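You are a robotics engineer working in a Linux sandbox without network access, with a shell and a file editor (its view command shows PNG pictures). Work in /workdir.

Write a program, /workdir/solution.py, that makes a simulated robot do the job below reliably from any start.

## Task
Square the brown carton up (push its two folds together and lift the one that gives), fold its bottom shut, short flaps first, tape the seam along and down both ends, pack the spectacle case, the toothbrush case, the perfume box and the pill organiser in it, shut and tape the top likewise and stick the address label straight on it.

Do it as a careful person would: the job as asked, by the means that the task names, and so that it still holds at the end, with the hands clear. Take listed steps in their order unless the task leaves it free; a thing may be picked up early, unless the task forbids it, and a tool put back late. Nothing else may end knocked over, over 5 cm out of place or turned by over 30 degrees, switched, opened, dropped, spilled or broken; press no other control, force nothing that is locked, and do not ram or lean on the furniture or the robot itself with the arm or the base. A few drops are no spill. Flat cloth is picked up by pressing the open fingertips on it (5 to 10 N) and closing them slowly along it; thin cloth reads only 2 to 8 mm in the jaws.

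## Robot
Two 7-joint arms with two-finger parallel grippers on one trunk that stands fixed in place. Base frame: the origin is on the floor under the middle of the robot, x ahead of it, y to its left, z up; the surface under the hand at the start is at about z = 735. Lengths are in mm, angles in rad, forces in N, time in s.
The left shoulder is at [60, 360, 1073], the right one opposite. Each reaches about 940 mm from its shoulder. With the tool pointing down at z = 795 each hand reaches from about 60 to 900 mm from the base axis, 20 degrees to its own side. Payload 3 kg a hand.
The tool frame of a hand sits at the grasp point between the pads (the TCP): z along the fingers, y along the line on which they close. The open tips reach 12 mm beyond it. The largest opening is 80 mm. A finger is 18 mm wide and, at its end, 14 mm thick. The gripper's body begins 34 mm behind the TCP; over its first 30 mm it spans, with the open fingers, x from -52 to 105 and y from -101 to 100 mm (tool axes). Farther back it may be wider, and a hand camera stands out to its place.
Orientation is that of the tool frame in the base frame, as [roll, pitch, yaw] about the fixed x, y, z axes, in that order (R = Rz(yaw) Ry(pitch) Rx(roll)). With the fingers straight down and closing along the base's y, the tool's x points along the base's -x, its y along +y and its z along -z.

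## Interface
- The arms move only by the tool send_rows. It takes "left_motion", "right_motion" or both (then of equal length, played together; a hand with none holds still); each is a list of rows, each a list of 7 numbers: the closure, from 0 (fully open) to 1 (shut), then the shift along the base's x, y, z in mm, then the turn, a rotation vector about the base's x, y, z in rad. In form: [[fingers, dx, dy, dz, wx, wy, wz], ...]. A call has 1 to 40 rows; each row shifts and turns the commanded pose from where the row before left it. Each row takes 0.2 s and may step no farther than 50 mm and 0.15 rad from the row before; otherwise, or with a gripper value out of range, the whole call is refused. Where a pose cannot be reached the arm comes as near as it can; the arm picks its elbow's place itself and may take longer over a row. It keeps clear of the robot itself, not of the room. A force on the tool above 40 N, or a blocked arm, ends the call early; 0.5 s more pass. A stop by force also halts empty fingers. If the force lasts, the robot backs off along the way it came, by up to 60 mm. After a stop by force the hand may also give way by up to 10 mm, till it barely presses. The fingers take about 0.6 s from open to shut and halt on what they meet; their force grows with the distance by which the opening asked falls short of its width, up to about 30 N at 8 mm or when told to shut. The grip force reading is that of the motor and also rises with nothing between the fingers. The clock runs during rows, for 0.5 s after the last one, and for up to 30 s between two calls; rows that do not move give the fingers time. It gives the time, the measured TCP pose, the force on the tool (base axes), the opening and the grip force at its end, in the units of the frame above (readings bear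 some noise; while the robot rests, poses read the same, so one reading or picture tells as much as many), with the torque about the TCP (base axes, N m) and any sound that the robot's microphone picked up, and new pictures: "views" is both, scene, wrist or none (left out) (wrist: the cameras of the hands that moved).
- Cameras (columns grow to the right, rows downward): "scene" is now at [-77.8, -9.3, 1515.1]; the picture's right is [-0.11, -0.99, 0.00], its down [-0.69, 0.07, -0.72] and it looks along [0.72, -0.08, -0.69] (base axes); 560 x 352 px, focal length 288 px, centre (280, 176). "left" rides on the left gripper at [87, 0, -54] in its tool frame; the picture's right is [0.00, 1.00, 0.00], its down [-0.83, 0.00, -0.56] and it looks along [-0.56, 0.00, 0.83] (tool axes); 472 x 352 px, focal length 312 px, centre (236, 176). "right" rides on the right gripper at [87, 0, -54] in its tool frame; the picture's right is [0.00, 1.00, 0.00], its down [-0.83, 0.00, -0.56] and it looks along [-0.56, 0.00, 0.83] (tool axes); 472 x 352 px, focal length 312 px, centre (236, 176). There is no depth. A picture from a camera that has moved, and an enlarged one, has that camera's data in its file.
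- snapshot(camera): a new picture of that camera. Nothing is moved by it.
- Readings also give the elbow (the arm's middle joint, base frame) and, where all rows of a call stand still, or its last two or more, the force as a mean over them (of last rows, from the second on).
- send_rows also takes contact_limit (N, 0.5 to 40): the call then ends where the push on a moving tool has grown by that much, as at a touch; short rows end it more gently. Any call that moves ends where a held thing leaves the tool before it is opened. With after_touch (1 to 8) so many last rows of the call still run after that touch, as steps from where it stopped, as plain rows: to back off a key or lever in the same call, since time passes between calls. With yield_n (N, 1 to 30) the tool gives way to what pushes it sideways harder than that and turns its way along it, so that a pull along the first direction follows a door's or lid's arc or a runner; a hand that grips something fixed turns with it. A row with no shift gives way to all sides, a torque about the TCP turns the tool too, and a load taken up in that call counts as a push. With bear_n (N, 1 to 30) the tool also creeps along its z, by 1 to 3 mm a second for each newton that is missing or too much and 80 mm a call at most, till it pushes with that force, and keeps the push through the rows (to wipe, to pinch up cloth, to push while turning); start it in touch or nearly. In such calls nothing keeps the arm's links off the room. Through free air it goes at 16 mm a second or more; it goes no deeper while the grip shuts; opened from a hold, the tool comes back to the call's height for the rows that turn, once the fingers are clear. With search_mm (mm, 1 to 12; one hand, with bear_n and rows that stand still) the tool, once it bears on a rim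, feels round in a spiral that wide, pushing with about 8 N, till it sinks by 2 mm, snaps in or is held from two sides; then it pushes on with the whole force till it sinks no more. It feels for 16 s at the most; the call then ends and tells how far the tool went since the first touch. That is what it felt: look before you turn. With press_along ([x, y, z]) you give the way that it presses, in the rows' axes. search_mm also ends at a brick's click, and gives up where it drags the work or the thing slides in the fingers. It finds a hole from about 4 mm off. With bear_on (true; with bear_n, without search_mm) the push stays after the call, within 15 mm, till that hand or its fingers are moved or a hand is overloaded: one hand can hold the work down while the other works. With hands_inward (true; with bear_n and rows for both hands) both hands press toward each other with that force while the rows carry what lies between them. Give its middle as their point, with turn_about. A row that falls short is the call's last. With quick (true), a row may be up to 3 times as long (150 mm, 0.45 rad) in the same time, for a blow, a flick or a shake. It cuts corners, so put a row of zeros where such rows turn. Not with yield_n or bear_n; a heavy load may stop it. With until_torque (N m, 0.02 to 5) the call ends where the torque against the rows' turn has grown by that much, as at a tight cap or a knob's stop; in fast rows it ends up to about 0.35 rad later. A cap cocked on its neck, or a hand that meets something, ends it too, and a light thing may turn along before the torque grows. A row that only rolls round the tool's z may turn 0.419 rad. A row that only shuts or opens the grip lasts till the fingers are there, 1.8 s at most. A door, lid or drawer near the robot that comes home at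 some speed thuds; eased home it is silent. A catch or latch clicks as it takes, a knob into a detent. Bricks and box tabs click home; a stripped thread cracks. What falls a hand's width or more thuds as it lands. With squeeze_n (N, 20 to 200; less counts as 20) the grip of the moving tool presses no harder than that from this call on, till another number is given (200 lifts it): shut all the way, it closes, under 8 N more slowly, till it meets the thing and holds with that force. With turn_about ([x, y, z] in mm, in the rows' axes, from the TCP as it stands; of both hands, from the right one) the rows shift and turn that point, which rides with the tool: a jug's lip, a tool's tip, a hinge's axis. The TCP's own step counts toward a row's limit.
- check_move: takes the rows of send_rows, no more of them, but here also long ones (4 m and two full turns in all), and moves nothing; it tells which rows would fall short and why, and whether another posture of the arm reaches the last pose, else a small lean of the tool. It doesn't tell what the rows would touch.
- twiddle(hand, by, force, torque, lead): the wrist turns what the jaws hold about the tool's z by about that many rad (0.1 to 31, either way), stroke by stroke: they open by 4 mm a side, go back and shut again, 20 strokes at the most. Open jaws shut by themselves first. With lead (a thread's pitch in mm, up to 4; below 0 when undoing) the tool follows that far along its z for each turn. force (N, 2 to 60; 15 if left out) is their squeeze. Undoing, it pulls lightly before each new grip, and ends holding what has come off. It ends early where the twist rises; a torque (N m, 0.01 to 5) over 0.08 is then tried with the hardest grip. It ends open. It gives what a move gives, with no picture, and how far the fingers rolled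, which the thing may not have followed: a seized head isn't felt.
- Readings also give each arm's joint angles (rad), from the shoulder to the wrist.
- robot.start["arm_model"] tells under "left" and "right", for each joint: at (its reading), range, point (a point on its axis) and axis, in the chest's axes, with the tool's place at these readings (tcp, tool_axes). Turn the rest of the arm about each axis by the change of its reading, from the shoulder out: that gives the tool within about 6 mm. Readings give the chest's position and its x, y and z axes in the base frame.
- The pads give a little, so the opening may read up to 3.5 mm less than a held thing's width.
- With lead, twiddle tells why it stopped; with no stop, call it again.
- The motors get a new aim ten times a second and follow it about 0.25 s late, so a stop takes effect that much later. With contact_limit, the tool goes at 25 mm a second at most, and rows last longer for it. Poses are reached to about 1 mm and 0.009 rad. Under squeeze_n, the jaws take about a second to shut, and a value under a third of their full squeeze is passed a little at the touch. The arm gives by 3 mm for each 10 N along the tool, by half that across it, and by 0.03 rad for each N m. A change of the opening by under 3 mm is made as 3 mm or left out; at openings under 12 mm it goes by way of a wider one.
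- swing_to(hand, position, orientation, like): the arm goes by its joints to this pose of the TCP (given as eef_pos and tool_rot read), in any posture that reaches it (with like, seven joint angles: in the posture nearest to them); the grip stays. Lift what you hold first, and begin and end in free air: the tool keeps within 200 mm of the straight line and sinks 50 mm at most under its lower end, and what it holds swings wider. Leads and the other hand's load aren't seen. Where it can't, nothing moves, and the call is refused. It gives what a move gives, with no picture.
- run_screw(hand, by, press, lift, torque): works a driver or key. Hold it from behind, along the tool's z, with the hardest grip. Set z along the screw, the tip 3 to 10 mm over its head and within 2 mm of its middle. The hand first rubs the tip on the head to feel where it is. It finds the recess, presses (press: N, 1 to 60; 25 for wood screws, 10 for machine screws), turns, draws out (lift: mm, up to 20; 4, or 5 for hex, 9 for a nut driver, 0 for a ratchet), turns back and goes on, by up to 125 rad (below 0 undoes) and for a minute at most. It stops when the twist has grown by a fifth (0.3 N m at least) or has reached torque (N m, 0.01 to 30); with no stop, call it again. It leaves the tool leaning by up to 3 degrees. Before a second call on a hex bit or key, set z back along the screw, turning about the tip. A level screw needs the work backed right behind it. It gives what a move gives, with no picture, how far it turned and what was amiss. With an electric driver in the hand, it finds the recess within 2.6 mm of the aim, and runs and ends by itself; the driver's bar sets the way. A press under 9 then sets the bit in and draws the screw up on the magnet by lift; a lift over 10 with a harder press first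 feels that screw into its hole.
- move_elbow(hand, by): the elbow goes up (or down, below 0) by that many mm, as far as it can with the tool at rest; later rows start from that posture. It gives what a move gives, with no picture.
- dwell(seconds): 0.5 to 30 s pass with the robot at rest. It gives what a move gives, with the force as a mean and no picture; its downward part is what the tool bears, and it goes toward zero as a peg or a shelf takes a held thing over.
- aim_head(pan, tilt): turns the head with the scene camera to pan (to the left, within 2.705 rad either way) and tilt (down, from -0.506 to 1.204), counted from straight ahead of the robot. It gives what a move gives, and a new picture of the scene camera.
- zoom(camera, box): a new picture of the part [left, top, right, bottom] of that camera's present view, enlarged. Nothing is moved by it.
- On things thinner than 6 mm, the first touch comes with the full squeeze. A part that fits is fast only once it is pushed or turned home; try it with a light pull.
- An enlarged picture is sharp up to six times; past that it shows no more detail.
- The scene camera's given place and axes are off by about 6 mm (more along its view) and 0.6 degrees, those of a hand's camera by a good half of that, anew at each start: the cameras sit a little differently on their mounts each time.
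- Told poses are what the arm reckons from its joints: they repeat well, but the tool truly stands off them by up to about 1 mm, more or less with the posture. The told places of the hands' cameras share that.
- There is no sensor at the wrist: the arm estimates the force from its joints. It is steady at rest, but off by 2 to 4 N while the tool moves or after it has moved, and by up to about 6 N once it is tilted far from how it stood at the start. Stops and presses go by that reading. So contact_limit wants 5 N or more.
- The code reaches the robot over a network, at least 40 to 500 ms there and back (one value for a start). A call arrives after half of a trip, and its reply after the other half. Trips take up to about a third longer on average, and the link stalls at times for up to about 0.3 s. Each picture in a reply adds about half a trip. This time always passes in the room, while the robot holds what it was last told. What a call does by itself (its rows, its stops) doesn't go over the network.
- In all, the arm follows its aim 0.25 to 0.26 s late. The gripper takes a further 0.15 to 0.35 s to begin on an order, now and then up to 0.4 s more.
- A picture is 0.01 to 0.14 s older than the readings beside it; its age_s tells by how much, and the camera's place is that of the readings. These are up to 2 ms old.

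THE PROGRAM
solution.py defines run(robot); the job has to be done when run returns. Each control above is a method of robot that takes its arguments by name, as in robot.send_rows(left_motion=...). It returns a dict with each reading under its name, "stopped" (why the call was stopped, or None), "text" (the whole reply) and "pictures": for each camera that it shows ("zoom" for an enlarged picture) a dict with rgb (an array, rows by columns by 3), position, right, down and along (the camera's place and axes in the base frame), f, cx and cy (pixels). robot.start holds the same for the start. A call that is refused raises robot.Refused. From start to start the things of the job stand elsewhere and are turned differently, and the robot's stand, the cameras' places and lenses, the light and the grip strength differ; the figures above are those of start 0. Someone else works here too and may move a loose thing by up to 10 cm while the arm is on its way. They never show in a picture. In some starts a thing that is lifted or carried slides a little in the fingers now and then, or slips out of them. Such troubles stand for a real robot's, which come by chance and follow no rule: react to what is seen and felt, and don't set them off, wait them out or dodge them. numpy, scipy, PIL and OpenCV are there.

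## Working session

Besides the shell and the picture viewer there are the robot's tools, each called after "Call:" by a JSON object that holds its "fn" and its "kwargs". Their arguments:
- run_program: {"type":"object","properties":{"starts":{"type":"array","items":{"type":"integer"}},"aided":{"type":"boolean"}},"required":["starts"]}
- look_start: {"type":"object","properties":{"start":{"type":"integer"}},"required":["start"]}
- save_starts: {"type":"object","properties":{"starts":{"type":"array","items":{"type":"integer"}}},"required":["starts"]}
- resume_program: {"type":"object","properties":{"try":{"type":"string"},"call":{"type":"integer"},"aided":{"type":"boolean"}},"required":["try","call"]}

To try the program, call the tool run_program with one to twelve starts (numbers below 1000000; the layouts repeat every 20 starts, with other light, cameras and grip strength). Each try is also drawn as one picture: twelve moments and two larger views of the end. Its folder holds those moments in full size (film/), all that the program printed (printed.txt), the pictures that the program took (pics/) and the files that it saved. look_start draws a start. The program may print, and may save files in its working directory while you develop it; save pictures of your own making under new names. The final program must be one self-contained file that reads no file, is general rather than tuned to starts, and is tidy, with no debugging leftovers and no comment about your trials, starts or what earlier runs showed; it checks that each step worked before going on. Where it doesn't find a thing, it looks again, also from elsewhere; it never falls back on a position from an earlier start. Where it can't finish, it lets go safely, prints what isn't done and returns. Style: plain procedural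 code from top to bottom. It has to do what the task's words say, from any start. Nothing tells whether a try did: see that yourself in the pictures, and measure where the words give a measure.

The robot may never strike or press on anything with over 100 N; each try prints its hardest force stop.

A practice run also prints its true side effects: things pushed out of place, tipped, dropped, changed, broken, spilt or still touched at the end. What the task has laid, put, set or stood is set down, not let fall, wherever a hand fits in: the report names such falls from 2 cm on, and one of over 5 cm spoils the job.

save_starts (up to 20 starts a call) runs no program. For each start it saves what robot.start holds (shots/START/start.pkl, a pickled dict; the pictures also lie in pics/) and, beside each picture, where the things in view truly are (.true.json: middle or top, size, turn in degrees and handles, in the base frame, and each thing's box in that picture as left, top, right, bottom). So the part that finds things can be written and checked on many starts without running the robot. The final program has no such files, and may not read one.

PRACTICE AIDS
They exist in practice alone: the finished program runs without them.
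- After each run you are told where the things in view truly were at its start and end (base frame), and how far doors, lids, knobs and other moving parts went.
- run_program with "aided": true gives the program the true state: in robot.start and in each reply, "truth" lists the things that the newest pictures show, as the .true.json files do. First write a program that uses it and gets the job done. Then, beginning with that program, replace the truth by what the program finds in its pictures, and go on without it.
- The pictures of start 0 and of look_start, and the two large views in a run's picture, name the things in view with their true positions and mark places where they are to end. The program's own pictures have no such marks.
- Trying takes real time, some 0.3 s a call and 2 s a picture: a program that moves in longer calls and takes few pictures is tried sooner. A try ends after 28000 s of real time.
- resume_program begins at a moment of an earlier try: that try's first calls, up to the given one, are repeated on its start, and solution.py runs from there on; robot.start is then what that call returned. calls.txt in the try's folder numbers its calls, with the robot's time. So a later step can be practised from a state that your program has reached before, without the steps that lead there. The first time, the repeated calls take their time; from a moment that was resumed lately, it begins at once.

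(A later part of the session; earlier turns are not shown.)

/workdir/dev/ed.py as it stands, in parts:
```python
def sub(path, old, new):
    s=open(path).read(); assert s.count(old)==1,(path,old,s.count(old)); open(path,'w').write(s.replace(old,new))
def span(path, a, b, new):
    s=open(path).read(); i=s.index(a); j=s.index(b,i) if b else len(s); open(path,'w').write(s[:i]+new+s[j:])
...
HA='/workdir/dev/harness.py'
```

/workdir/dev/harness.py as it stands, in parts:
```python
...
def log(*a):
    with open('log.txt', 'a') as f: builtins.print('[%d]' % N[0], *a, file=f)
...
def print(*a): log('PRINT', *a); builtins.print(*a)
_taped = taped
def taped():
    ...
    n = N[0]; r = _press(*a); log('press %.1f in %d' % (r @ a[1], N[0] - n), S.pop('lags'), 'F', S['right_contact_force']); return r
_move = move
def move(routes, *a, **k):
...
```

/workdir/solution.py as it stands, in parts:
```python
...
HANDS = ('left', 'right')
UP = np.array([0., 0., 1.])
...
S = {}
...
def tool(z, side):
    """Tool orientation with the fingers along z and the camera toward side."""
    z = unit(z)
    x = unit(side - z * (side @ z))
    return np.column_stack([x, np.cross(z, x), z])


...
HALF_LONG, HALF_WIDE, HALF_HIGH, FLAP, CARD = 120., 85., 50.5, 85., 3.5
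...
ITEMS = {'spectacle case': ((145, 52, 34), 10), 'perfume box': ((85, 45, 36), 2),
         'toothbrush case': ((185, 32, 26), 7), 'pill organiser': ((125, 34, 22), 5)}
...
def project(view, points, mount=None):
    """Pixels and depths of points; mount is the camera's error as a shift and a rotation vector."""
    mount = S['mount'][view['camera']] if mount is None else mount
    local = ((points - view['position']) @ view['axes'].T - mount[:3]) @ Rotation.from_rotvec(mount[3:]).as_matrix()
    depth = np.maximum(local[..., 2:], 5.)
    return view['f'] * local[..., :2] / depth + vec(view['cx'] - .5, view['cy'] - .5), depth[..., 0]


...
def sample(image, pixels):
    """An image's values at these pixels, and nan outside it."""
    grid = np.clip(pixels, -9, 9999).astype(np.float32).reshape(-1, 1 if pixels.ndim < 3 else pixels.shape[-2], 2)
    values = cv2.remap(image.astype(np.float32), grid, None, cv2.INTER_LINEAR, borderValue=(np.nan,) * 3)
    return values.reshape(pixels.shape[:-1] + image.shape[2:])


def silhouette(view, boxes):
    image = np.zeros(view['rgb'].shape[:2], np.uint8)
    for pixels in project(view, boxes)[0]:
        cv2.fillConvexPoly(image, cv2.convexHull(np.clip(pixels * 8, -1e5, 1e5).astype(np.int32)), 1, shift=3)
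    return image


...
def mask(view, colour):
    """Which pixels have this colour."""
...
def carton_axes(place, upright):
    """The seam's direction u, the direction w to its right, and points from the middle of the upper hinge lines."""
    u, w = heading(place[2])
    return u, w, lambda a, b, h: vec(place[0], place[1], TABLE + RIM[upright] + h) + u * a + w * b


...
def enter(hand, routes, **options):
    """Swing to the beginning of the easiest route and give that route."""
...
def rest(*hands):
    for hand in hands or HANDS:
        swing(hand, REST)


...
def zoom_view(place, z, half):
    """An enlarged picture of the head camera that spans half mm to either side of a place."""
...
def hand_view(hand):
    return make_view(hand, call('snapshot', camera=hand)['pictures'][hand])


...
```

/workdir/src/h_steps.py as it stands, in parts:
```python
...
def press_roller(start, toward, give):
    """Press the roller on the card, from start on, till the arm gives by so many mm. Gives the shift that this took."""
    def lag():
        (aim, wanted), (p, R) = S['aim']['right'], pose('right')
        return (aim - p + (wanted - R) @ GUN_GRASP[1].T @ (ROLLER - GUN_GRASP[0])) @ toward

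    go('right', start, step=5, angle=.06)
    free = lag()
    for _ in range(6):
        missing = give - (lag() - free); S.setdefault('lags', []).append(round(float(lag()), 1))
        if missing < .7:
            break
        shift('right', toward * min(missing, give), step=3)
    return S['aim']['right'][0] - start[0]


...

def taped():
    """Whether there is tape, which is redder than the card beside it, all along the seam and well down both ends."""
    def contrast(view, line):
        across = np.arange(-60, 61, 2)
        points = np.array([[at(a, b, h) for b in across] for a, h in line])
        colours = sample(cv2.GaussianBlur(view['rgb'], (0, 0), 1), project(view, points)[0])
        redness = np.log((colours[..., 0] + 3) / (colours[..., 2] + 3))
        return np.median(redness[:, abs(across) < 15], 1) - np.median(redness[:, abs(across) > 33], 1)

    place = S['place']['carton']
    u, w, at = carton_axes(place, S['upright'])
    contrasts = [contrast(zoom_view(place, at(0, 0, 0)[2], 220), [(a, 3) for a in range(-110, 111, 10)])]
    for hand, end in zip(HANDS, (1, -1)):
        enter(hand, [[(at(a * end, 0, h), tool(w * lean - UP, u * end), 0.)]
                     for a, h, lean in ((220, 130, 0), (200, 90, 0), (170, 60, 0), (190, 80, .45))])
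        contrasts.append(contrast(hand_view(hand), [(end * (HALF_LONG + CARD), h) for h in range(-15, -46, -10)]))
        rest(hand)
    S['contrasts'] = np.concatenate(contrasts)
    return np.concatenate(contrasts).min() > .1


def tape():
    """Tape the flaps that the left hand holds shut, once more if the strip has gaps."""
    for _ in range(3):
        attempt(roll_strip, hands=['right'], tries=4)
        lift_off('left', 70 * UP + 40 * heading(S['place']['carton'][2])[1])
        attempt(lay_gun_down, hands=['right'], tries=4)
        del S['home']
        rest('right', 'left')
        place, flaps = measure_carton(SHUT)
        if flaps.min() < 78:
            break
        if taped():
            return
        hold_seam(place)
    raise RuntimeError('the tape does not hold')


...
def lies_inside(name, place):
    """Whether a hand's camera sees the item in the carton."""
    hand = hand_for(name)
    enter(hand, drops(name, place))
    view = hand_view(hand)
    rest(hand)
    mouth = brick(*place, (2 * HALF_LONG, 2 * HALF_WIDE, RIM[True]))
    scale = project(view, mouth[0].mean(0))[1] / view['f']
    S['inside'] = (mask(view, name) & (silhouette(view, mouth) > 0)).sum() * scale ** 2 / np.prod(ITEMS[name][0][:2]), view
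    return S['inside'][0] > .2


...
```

```bash
cd /workdir; sed -n 55,85p src/g_look.py; cat src/c_models.py src/e_routes.py
```

```text
def looks(name):
    """How a thing looks: its models, colours, height, area in a picture and the yaws to try."""
    if name in ITEMS:
        (length, width, height), rounding = ITEMS[name]
        return ([lambda x, y, yaw: brick(x, y, yaw, (length - rounding, width - rounding, height))],
                [name], TABLE + height / 2, .7 * length * (width + height), (0, 60, 120))
    return {'flat carton': ([flat_carton], ['carton'], TABLE + 8, 72000, (0,)),
            'tape gun': ([gun, overturned_gun], ['gun'], TABLE + GUN_HEIGHT, 12000, range(-90, 270, 60)),
            'label': ([label], ['label', 'paper'], TABLE + LABEL_HEIGHT, 4500, (0,))}[name]


def past_carton(*views):
    """These views without what the standing carton covers."""
    if 'carton' not in S['boxes']:
        return views
    return [dict(view, hidden=view['hidden'] | (silhouette(view, S['boxes']['carton']) > 0)) for view in views]


def sightings(name, hands):
    """Ever wider looks for a thing, as (views, places where it may be)."""
    _, colours, z, area, _ = looks(name)
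    half = 140 + .7 * area ** .5
    if name in S['place']:
        yield past_carton(zoom_view(S['place'][name], z, half), *map(hand_view, hands)), [S['place'][name]]
    rest(*hands or HANDS)
    for spot in patches(*past_carton(head_view()), colours[0], z, area):
        yield past_carton(zoom_view(spot, z, half)), []
    for y, hand in product((330, 450, 0), hands or HANDS):
        yield past_carton(*views_round(hand, (760, y if hand == 'left' else -y), [(180, 1100)])), []

# ---------------------------------------------------------------- the things

# The carton: half its inside length and width, half the walls' height, the flaps' length, the card's thickness.
HALF_LONG, HALF_WIDE, HALF_HIGH, FLAP, CARD = 120., 85., 50.5, 85., 3.5
SHORT_HINGE = HALF_HIGH - CARD
# The height of the upper hinge line over the table, on the other flaps and on the closed bottom.
RIM = {False: 2 * HALF_HIGH + FLAP + .5, True: 2 * HALF_HIGH + 2}
# The upper flaps' angles inward, from the right long one round by the short one ahead.
OPEN, TUCKED, SPREAD, SHUT = (0, 0, 0, 0), (0, 60, 0, 60), (-64, 0, -64, 0), (90, 90, 90, 90)
# The things to pack, in order: their size, and how much smaller their round edges make them look.
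ITEMS = {'spectacle case': ((145, 52, 34), 10), 'perfume box': ((85, 45, 36), 2),
         'toothbrush case': ((185, 32, 26), 7), 'pill organiser': ((125, 34, 22), 5)}
# How high the label lies on its feeder, and how far to the right of the seam its middle is to go.
LABEL_HEIGHT, LABEL_LANE = 75., -43.
# The tape gun lies on its side. Its frame: from the middle of the handle, x toward the roller, z up.
GUN_HEIGHT = 29.
ROLLER = vec(236, -33, 0)
GUN = np.array([block((-57, -10, -14), (70, 10, 14)), block((0, -1, -25), (134, 1, 25), turn(UP, 59.7), vec(167.5, 64.7, 0))]
               + [block((-52, -14, -26), (52, 14, 26), turn(UP, a), vec(130.5, 26, 0)) for a in range(0, 180, 30)])
# What its side plate leaves in sight when it lies overturned.
OVERTURNED_GUN = np.array([block((-57, -10, -21), (54, 10, 7))]
                          + [[(130.5 + side * half, y, z) for half, y in edges for side in (1, -1) for z in (-27, 23)]
                             for edges in (((50, -43), (37, -65)), ((37, -65), (14, -78)))])


def panels(corners, hinge, lower, upper):
    """The walls round these four corners and their flaps, folded inward by the given angles (None for no flap)."""
    boxes = []
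    for i in range(4):
        start, along = corners[i], corners[(i + 1) % 4] - corners[i]
        length = np.linalg.norm(along)
        along = along / length
        out = np.cross(along, hinge)
        boxes.append(block((0, 0, -HALF_HIGH), (length, CARD, HALF_HIGH), (along, out, hinge), start))
        for way, angle in ((-hinge, lower[i]), (hinge, upper[i])):
            if angle is not None:
                axes = along, out * cos(angle) + way * sin(angle), way * cos(angle) - out * sin(angle)
                boxes.append(block((2.5, 0, 0), (length - 2.5, CARD, FLAP), axes, start + way * (SHORT_HINGE if i % 2 else HALF_HIGH)))
    return np.array(boxes)


def flat_carton(x, y, yaw):
    """The carton lying flat about the middle between its folds; its own y runs to the fold that lies on the table."""
    low, lifted = CARD, CARD + 2 * HALF_WIDE * sin(2)
    corners = [vec(0, 205, low), vec(0, -35, low), vec(0, -205, lifted), vec(0, 35, lifted)]
    return stand(panels(corners, vec(-1, 0, 0), [0] * 4, [0] * 4), x, y, yaw)


def carton(x, y, yaw, right=0., ahead=0., left=0., behind=0., shear=0., upright=False):
    """The standing carton, its seam along yaw, with the angles of its upper flaps."""
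    z, lean = RIM[upright] - HALF_HIGH, HALF_WIDE * sin(shear)
    corners = [vec(a * HALF_LONG + b * lean, b * HALF_WIDE * cos(shear), z) for a, b in ((-1, -1), (1, -1), (1, 1), (-1, 1))]
    return stand(panels(corners, UP, [90 if upright else 0] * 4, [right, ahead, left, behind]), x, y, yaw)


def brick(x, y, yaw, size):
    return stand([block((-size[0] / 2, -size[1] / 2, 0), (size[0] / 2, size[1] / 2, size[2]))], x, y, yaw)


def gun(x, y, yaw, lift=0., pitch=0., roll=0., boxes=GUN):
    """The tape gun, which may be lifted and tilted by something under it."""
    return stand(boxes @ (turn(vec(0, 1, 0), pitch) @ turn(vec(1, 0, 0), roll)).T + UP * (GUN_HEIGHT + lift), x, y, yaw)


def overturned_gun(*values):
    return gun(*values, boxes=OVERTURNED_GUN)


def label(x, y, yaw, height=LABEL_HEIGHT):
    """The label, its long side along yaw."""
    return stand([block((-57, -38, height - .3), (57, 38, height))], x, y, yaw)


def feeder(x, y, yaw):
    """The feeder under the label at this place, with the label's free end."""
    return stand([block((-33, -60, 0), (85, 60, LABEL_HEIGHT)), block((-57, -38, LABEL_HEIGHT - 3), (0, 38, LABEL_HEIGHT))], x, y, yaw)


# ---------------------------------------------------------------- routes

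def tip_at(point, z, side, closure):
    """The waypoint that puts the middle between the fingertips on a point."""
    R = tool(z, side)
    return point - 12 * R[:, 2], R, closure


def raised(waypoint, shift):
    return (waypoint[0] + shift, *waypoint[1:])


def carton_axes(place, upright):
    """The seam's direction u, the direction w to its right, and points from the middle of the upper hinge lines."""
    u, w = heading(place[2])
    return u, w, lambda a, b, h: vec(place[0], place[1], TABLE + RIM[upright] + h) + u * a + w * b


def half_diagonal(angle):
    """How far the flat carton's two folds are from its middle when they have opened by this angle."""
    return np.hypot(HALF_LONG + HALF_WIDE * cos(angle), HALF_WIDE * sin(angle))


def squaring_routes(flat, goal):
    """Stages of (step, {hand: route}) that square the flat carton up and stand it at goal, bottom flaps up."""
    def pair(middle, frame, left, right, lean):
        ways = []
        for side, offset in ((1, left), (-1, right)):
            R = frame @ turn(vec(1, 0, 0), -side * lean) @ tool(-UP, vec(0, side, 0))
            ways.append((middle + frame @ offset - R @ vec(-9, 0, 12), R, .45))
        return ways

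    def folds(angle, push):
        """Where the two folds are when the walls have opened by this angle and the right fold has risen."""
        tilt = angle * .415
        return (vec(-12, 205 - 240 * (1 - cos(tilt)) - push, 3.5 + 240 * sin(tilt) + min(angle, 1)),
                vec(-12, -205 + 170 * (1 - cos(angle - tilt)) + push, 9 + 170 * sin(angle - tilt) - min(angle, 3)))

    def lying(angle, push, height=0):
        return pair(vec(flat[0], flat[1], TABLE + height), turn(UP, flat[2]), *folds(angle, push), 7)

    def carried(x, y, z, angle, lean, roll, yaw):
        half = half_diagonal(angle) - 2
        return pair(vec(x, y, z), turn(UP, yaw) @ turn(vec(0, 1, 0), roll), vec(-12, half, 0), vec(-12, -half, 0), lean)

    start = vec(flat[0], flat[1], TABLE) + turn(UP, flat[2]) @ (sum(folds(60, 3)) / 2 * vec(0, 1, 1))
    air, down = vec(goal[0] - 50, goal[1] + 40, 950), vec(goal[0], goal[1], TABLE + HALF_HIGH + FLAP + .5)
    yaw = goal[2] - 53
    keys = np.array([(*start, 60, 7, 0, flat[2]), (*(start + air)[:2] / 2, 940, 75, 50, 0, flat[2] / 2),
                     (*air, 85, 90, 0, 0), (*air, 95, 90, 90, 0), (*down + 26 * UP, 126, 90, 90, yaw),
                     (*down, 126, 90, 90, yaw), (*down, 60, 90, 90, yaw)])
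    stages = [(45, [lying(0, -9, 130)]), (15, [lying(0, -9, 45), lying(0, -9, 10)]), (5, [lying(0, -9)]), (4, [lying(0, 7)]),
              (5, [lying(6, 7), lying(12, 7), lying(20, 6), lying(28, 5)]), (10, [lying(45, 4), lying(60, 3)])]
    for a, b, n in zip(keys, keys[1:], (16, 12, 20, 14, 5, 20)):
        stages.append((45, [carried(*key) for key in np.linspace(a, b, n + 1)[1:]]))
    stages.append((45, [[raised(way, 150 * UP) for way in stages[-1][1][-1]]]))
    return [(step, {hand: [both[i] for both in ways] for i, hand in enumerate(HANDS)}) for step, ways in stages]


def bending_route(hand, place, shear, goal, angle):
    """One hand's part in pushing the standing carton's folds together till they open by this angle, and leaving it at goal."""
    def fold(place, opened, gap, height):
        out = heading(place[2] + 35 - shear * .37)[0] * (1 if hand == 'left' else -1)
        middle = vec(place[0], place[1], TABLE + 150 + height)
        return tip_at(middle + out * (half_diagonal(opened) + gap), -out * cos(15) - UP * sin(15), UP, .72)

    return ([fold(place, 90 - shear, 35, 150), fold(place, 90 - shear, 35, 0), fold(place, 110, 0, 0)]
            + [fold(goal, angle, 0, 0), fold(goal, 90, 35, 0), fold(goal, 90, 35, 150)])


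def tucking_route(hand, place, side):
    """One hand's part in bending a short bottom flap far inward, where it keeps the carton square."""
    u, w, at = carton_axes(place, False)
    out = u * np.sign(u[1]) * (1 if hand == 'left' else -1)

    def finger(angle):
        lean = np.interp(angle, [-20, 30, 128], [14, 20, 32])
        point = at(0, -26 * side, -CARD) + out * HALF_LONG + 46 * (UP * cos(angle) - out * sin(angle))
        point += (out * cos(angle) + UP * sin(angle)) * (CARD + 14 * abs(cos(angle + lean)))
        return tip_at(point, -out * sin(lean) - UP * cos(lean), w * side, 1.)

    above = raised(finger(-20), 70 * UP)
    return [above] + [finger(a) for a in (*np.linspace(-20, 128, 20), 110, 90, 70, 50)] + [above]


def dragging_routes(place, shear, goal, upright):
    """Routes that pinch one of the two flaps that stand up and drag the carton to goal, clear of the table's edge."""
    routes = []
    spin = wrap(goal[2] - place[2])
    for side in (1, -1):
        def pinch(share, height, closure):
            x, y, yaw = place + share * vec(goal[0] - place[0], goal[1] - place[1], spin)
            inside = S['table'][0] + 118 - 2 * abs(yaw - 90) if 0 < share < 1 and not upright else 0
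            u, w, at = carton_axes((max(x, inside), y, yaw), upright)
            if upright:
                return at(side * (HALF_LONG + CARD / 2), 0, 60 + height), tool(-UP, w), closure
            return at(-side * HALF_WIDE * sin(shear), side * (HALF_WIDE * cos(shear) + CARD / 2), 67 + height), tool(-UP, u), closure

        route = [pinch(0, 90, .4), pinch(0, 0, .4)] + [pinch(s, 0, 1) for s in np.linspace(0, 1, 9)] + [pinch(1, 0, .4), pinch(1, 90, .4)]
        routes += [route, other_way(route)]
    return routes


def closing_routes(place, upright, flaps):
    """The parts of both hands in shutting the upper flaps, which stand at these angles."""
    u, w, at = carton_axes(place, upright)
    far, near = flaps[0], flaps[2]

    def level(depth, b, h, closure, pitch, roll=0):
        side = UP * cos(roll) - w * sin(roll)
        return tip_at(at(HALF_LONG - depth, b, h), -u * cos(pitch) - side * sin(pitch), side, closure)

    def pinch(angle, closure, depth=33):
        return level(depth, HALF_WIDE - 68 * sin(angle) + 1.75 * cos(angle), 68 * cos(angle) + 1.75 * sin(angle), closure, 8, angle)

    def straddle(depth, b, h):
        return tip_at(at(depth + 40 - HALF_LONG, b, h) + 9 * leaning[:, 0], leaning[:, 2], w, 0.)

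    def above(a, b, h):
        return tip_at(at(a, b, h), -UP, -u, 0.)

    def hook(angle, depth, gap):
        """One open finger behind the near long flap, depth below its edge."""
        edge = at(50, -HALF_WIDE, 0) + (w * sin(angle) + UP * cos(angle)) * FLAP - (w * cos(angle) - UP * sin(angle)) * CARD
        back, across = w * sin(angle * .45) + UP * cos(angle * .45), w * cos(angle * .45) - UP * sin(angle * .45)
        return tip_at(edge + across * (40 - gap) - back * depth, -back, -u, 0.)

    leaning = tool(w * sin(25) - UP * cos(25), w)
    near_short = [(-15, 10, 130), (-15, 10, 62), (-3, 10, 62), (29, 10, 55), (52, 6, 35), (56, 6, 29)]
    far_short = [(-25, 130), (-15, 58), (0, 58), (34, 54), (34, 25), (34, -8)]
    held = straddle(80, 2, -6)
    return {
        'shorts': {'left': [level(d, 40, h + 8.5, 1., 15) for d, h in far_short], 'right': [straddle(*x) for x in near_short]},
        'hold shorts': {'right': [straddle(63, 2, 11), straddle(80, 2, 7), held]},
        'reach long': {'left': [level(-20, 40, 25, 1., 15), pinch(far, .3, -20), pinch(far, .3)]},
        'first long': {'left': [pinch(a, 1.) for a in np.linspace(far, 62, int((62 - far) / 8) + 1)]},
        'cross over': {'right': [raised(held, UP * h - w * 15) for h in (25, 125)] + [above(50, -57, 120)] * int(near < -20)
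                       + [hook(near, -35, 16), hook(near, 22, 16)]},
        'second long': {'right': [hook(a, 16 - a / 10, 0) for a in np.arange(near + 10, -4, 10)]
                        + [above(50, 70 * sin(a) - 3.5 * cos(a) - 45, 70 * cos(a) + 3.5 * sin(a)) for a in (10, 20, 32, 43)] + [above(50, 0, 36)]},
        'let go': {'left': [pinch(62, .75), pinch(62, .75, -20)]},
        'press': {'right': [above(50, 0, 3)]},
        'reach seam': {'left': [level(-20, 0, 40, 0., 20), level(30, 0, 25, 0., 20)]},
        'take over': {'left': [level(30, 0, 3, 0., 20)]},
        'shift': {'right': [above(50, 0, 40), above(-85, 0, 40), above(-85, 0, 10)]},
        'press again': {'right': [above(-85, 0, -1)]}}


def hold(place, upright, beside, height):
    """The left hand's waypoint over the shut flaps: across the seam, or beside the way of the tape gun."""
    u, w, at = carton_axes(place, upright)
    a, b, bearing, lean, closure = (60, 60, 18, 45, .4) if beside else (58, -2, 42, 24, 0.)
    out = w * cos(bearing) + u * sin(bearing)
    return tip_at(at(a, b, height + 2 + 9 * sin(lean)), -out * sin(lean) - UP * cos(lean), out, closure)


# The right hand's pose in the tape gun's frame, and the arm's posture at the beginning of a strip.
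GUN_GRASP = vec(56, 0, 2.5), tool(vec(sin(28), 0, -cos(28)), vec(1, 0, 0))
TAPING_POSTURE = vec(1.35, .75, -1.5, 1.8, 1.86, .91, -1.52)


def taping_routes(place, upright):
    """The parts of the tape gun's way up one end, along the seam and down the other end, its roller just off the card."""
    u, w, at = carton_axes(place, upright)

    def roller(a, h, tilt):
        nose = -u * sin(tilt) - UP * cos(tilt)
        frame = np.column_stack([nose, np.cross(-w, nose), -w])
        return at(a, 0, h) + frame @ (GUN_GRASP[0] - ROLLER), frame @ GUN_GRASP[1], 1.

    parts = {'come': [(-160, 130, -10), (-160, 70, -25), (-152, -65, -25)],
             'first end': [(-142, -65, -25), (-140, -35, -25), (-139, -3, -25)],
             'first edge': [(-128, 16, -25), (-121, 20, -25)],
             'seam': np.linspace((-112, 18, -25), (-60, 18, 0), 6),
             'rest of seam': [*np.linspace((-30, 18, 4), (60, 18, 15), 4), *np.linspace((70, 18, 20), (112, 18, 38), 5)],
             'second edge': [(122, 15, 50), (133, 13, 58), (140, 3, 64)],
             'second end': [(139, -9, 65), (137, -30, 63), (133, -63, 58)],
             'leave': [(170, -50, 50), (170, 60, 45), (60, 80, 15), (-160, 130, -10)]}
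    return {name: [roller(*x) for x in ways] for name, ways in parts.items()}


def hanging_route(place, side):
    """The way from the lying tape gun's butt up to where it hangs along the fingers, with the camera toward its nose (1) or butt."""
    route = []
    for swung, above in [(angle, 0) for angle in range(0, 61, 10)] + [(60, 75)]:
        frame = turn(UP, place[2]) @ turn(vec(1, 0, 0), -22 * sin(swung) * sin(place[2]))
        route.append((vec(place[0], place[1], TABLE + GUN_HEIGHT) + frame @ vec(245 - 271 * cos(swung), 0, 271 * sin(swung) + above),
                      frame @ tool(vec(sin(swung / 2.2), 0, -cos(swung / 2.2)), vec(side, 0, 0)), 1.))
    return route


def turning_route(hand, place, goal):
    """One hand's part in turning the carton over about a diagonal, with a corner between its fingers."""
    def corner(middle, bearing, roll, pitch, gap):
        axis = heading(bearing)[0]
        out = axis if hand == 'left' else -axis
        z = -out * cos(pitch) - UP * sin(pitch)
        return tip_at(middle + out * (135.3 + gap + 9 * sin(pitch)), z, turn(axis, roll) @ -UP, .55)

    first, last = (place[2] - 32.8) % 180, 92
    start, end = vec(place[0], place[1], TABLE + 126), vec(goal[0], goal[1], TABLE + 74)
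    air = (start + end) / 2 + UP * 116
    return ([corner(start + 110 * UP, first, 0, 15, 50), corner(start, first, 0, 15, 30)]
            + [corner(start + h * UP, first, 0, 15, -3) for h in (0, 15)]
            + [corner(air, (first + last) / 2, roll, 0, -3) for roll in range(0, 181, 15)]
            + [corner(end + h * UP, last, 180, 15, gap) for h, gap in ((15, -3), (0, -3), (0, 35), (110, 55))])


def spreading_route(hand, place, upright):
    """One hand's part in bending a long flap far outward, so that it stays out of the way."""
    u, w, at = carton_axes(place, upright)
    out = w * np.sign(w[1]) * (1 if hand == 'left' else -1)
    near = out[0] < 0

    def finger(angle):
        lean = np.interp(angle, [0, 60, 130], [30, 10, 10] if near else [0, -5, -5])
        point = at(0, 0, 0) + out * (HALF_WIDE - max(0, lean - angle) * .3) + np.interp(angle, [0, 60], [65, 55]) * (out * sin(angle) + UP * cos(angle))
        return tip_at(point + (UP * sin(angle) - out * cos(angle)) * 9 * abs(cos(angle + lean)), -out * sin(lean) - UP * cos(lean), out, 1.)

    return ([raised(finger(-10), 90 * UP + out * 80 * near), raised(finger(-10), 45 * UP)]
            + [finger(a) for a in (-10, 15, 30, 45, 60, 75, 90, 110, 130, 110, 90, 60)] + [raised(finger(60), 120 * UP)])
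```

```bash
cd /workdir; rm -rf /tmp/src_c14; cp -r src /tmp/src_c14; cat > /tmp/e1.py <<'EOF'
exec(open('/workdir/dev/ed.py').read())
sub(H,"missing = give - (lag() - free); S.setdefault('lags', []).append(round(float(lag()), 1))","missing = give - (lag() - free)")
span(H,"def taped():","def tape():",'''def contrast(view, line):
    """How much redder the card is on the seam's line than beside it, at these (distances along it, heights)."""
    at = carton_axes(S['place']['carton'], S['upright'])[2]
    across = np.arange(-60, 61, 2)
    points = np.array([[at(a, b, h) for b in across] for a, h in line])
    colours = sample(cv2.GaussianBlur(view['rgb'], (0, 0), 1), project(view, points)[0])
    redness = np.log((colours[..., 0] + 3) / (colours[..., 2] + 3))
    return np.median(redness[:, abs(across) < 15], 1) - np.median(redness[:, abs(across) > 33], 1)


def taped():
    """Whether there is tape, which is redder than the card, all along the seam and well down both ends."""
    place = S['place']['carton']
    u, w, at = carton_axes(place, S['upright'])
    contrasts = [contrast(zoom_view(place, at(0, 0, 0)[2], 220), [(a, 3) for a in range(-110, 111, 10)])]
    for hand, end in zip(HANDS, (1, -1)):
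        enter(hand, [[(at(a * end, 0, h), tool(w * lean - UP, u * end), 0.)]
                     for a, h, lean in ((220, 130, 0), (200, 90, 0), (170, 60, 0), (190, 80, .45))])
        contrasts.append(contrast(hand_view(hand), [(end * (HALF_LONG + CARD), h) for h in range(-15, -46, -10)]))
        rest(hand)
    return np.concatenate(contrasts).min() > .1


''')
sub(H,"""    S['inside'] = (mask(view, name) & (silhouette(view, mouth) > 0)).sum() * scale ** 2 / np.prod(ITEMS[name][0][:2]), view
    return S['inside'][0] > .2""","""    return (mask(view, name) & (silhouette(view, mouth) > 0)).sum() * scale ** 2 > .2 * np.prod(ITEMS[name][0][:2])""")
span(HA,"_taped = taped","_move = move",'''_contrast = contrast
def contrast(*a):
    r = _contrast(*a); S.setdefault('contrasts', []).extend(r); return r
_taped = taped
def taped():
    r = _taped(); c = np.array(S.pop('contrasts')); log('taped', r, '%.2f' % c.min() if r and c.min() > .2 else (100 * c).astype(int).tolist()); return r
_inside = lies_inside
def lies_inside(name, place):
    r = _inside(name, place); log('inside', name, r); return r
_press = press_roller
def press_roller(*a):
    n = N[0]; w = S['right_width']; r = _press(*a); log('press %.1f in %d' % (r @ a[1], N[0] - n), 'width', w, S['right_width'], 'F', S['right_contact_force']); return r
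''')
EOF
cat dev/ed.py; python3 /tmp/e1.py; grep -n "def tape" src/h_steps.py; grep -n "_move = move" dev/harness.py; tail -c 200 src/i_label.py | cat -A | tail -3; python3 dev/build.py - - 0 16; python3 dev/build.py final; python3 -m pyflakes solution.py; wc solution.py
```

```text
def sub(path, old, new):
    s=open(path).read(); assert s.count(old)==1,(path,old,s.count(old)); open(path,'w').write(s.replace(old,new))
def span(path, a, b, new):
    s=open(path).read(); i=s.index(a); j=s.index(b,i) if b else len(s); open(path,'w').write(s[:i]+new+s[j:])
A,B,C,D,E,F,G,H,I,Z=['/workdir/src/'+n+'.py' for n in 'a_base b_kin c_models d_see e_routes f_move g_look h_steps i_label z_run'.split()]
HA='/workdir/dev/harness.py'
463:def taped():
476:def tape():
86:_move = move
    rest()$
    if abs(wrap(measure_label()[2] - S['place']['carton'][2])) > 4:$
        raise RuntimeError('the label does not lie straight')$
 1775 11272 82738 solution.py
python3.13: No module named pyflakes
```

```bash
cd /workdir; printf '\n\n' >> src/i_label.py; tail -c 100 src/z_run.py | cat -A | tail -2; python3 dev/build.py final; grep -n -B3 "^# -----" solution.py | grep -v "^--" | cut -c1-90 | head -60
```

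```text
            return let_go(*HANDS)$
    print('The carton is packed, taped and labelled.')$
19-S = {}
20-
21-
22:# ---------------------------------------------------------------- geometry
97-    return nearest
98-
99-
100:# ---------------------------------------------------------------- the arms' kinematic
210-    return np.array(path)
211-
212-
213:# ---------------------------------------------------------------- the things
288-    return stand([block((-33, -60, 0), (85, 60, LABEL_HEIGHT)), block((-57, -38, LABEL
289-
290-
291:# ---------------------------------------------------------------- pictures
487-    return [place for _, place in sorted(found, key=lambda patch: patch[0])[:4]]
488-
489-
490:# ---------------------------------------------------------------- routes
710-            + [finger(a) for a in (-10, 15, 30, 45, 60, 75, 90, 110, 130, 110, 90, 60)
711-
712-
713:# ---------------------------------------------------------------- moving
938-    return step(*arguments)
939-
940-
941:# ---------------------------------------------------------------- finding things
1083-    return wish + max(shifts, key=lambda by: min(gap(by), 15) - .06 * np.linalg.norm(
1084-
1085-
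1086:# ---------------------------------------------------------------- loose things
1187-    raise RuntimeError('there is no room for the ' + name)
1188-
1189-
1190:# ---------------------------------------------------------------- the carton
1382-    S['beside'] = False
1383-
1384-
1385:# ---------------------------------------------------------------- taping
1575-    raise RuntimeError('the tape does not hold')
1576-
1577-
1578:# ---------------------------------------------------------------- packing
1655-        raise RuntimeError('the %s is not in the carton' % name)
1656-
1657-
1658:# ---------------------------------------------------------------- the label
1748-        raise RuntimeError('the label does not lie straight')
1749-
1750-
1751:# ---------------------------------------------------------------- the job
```

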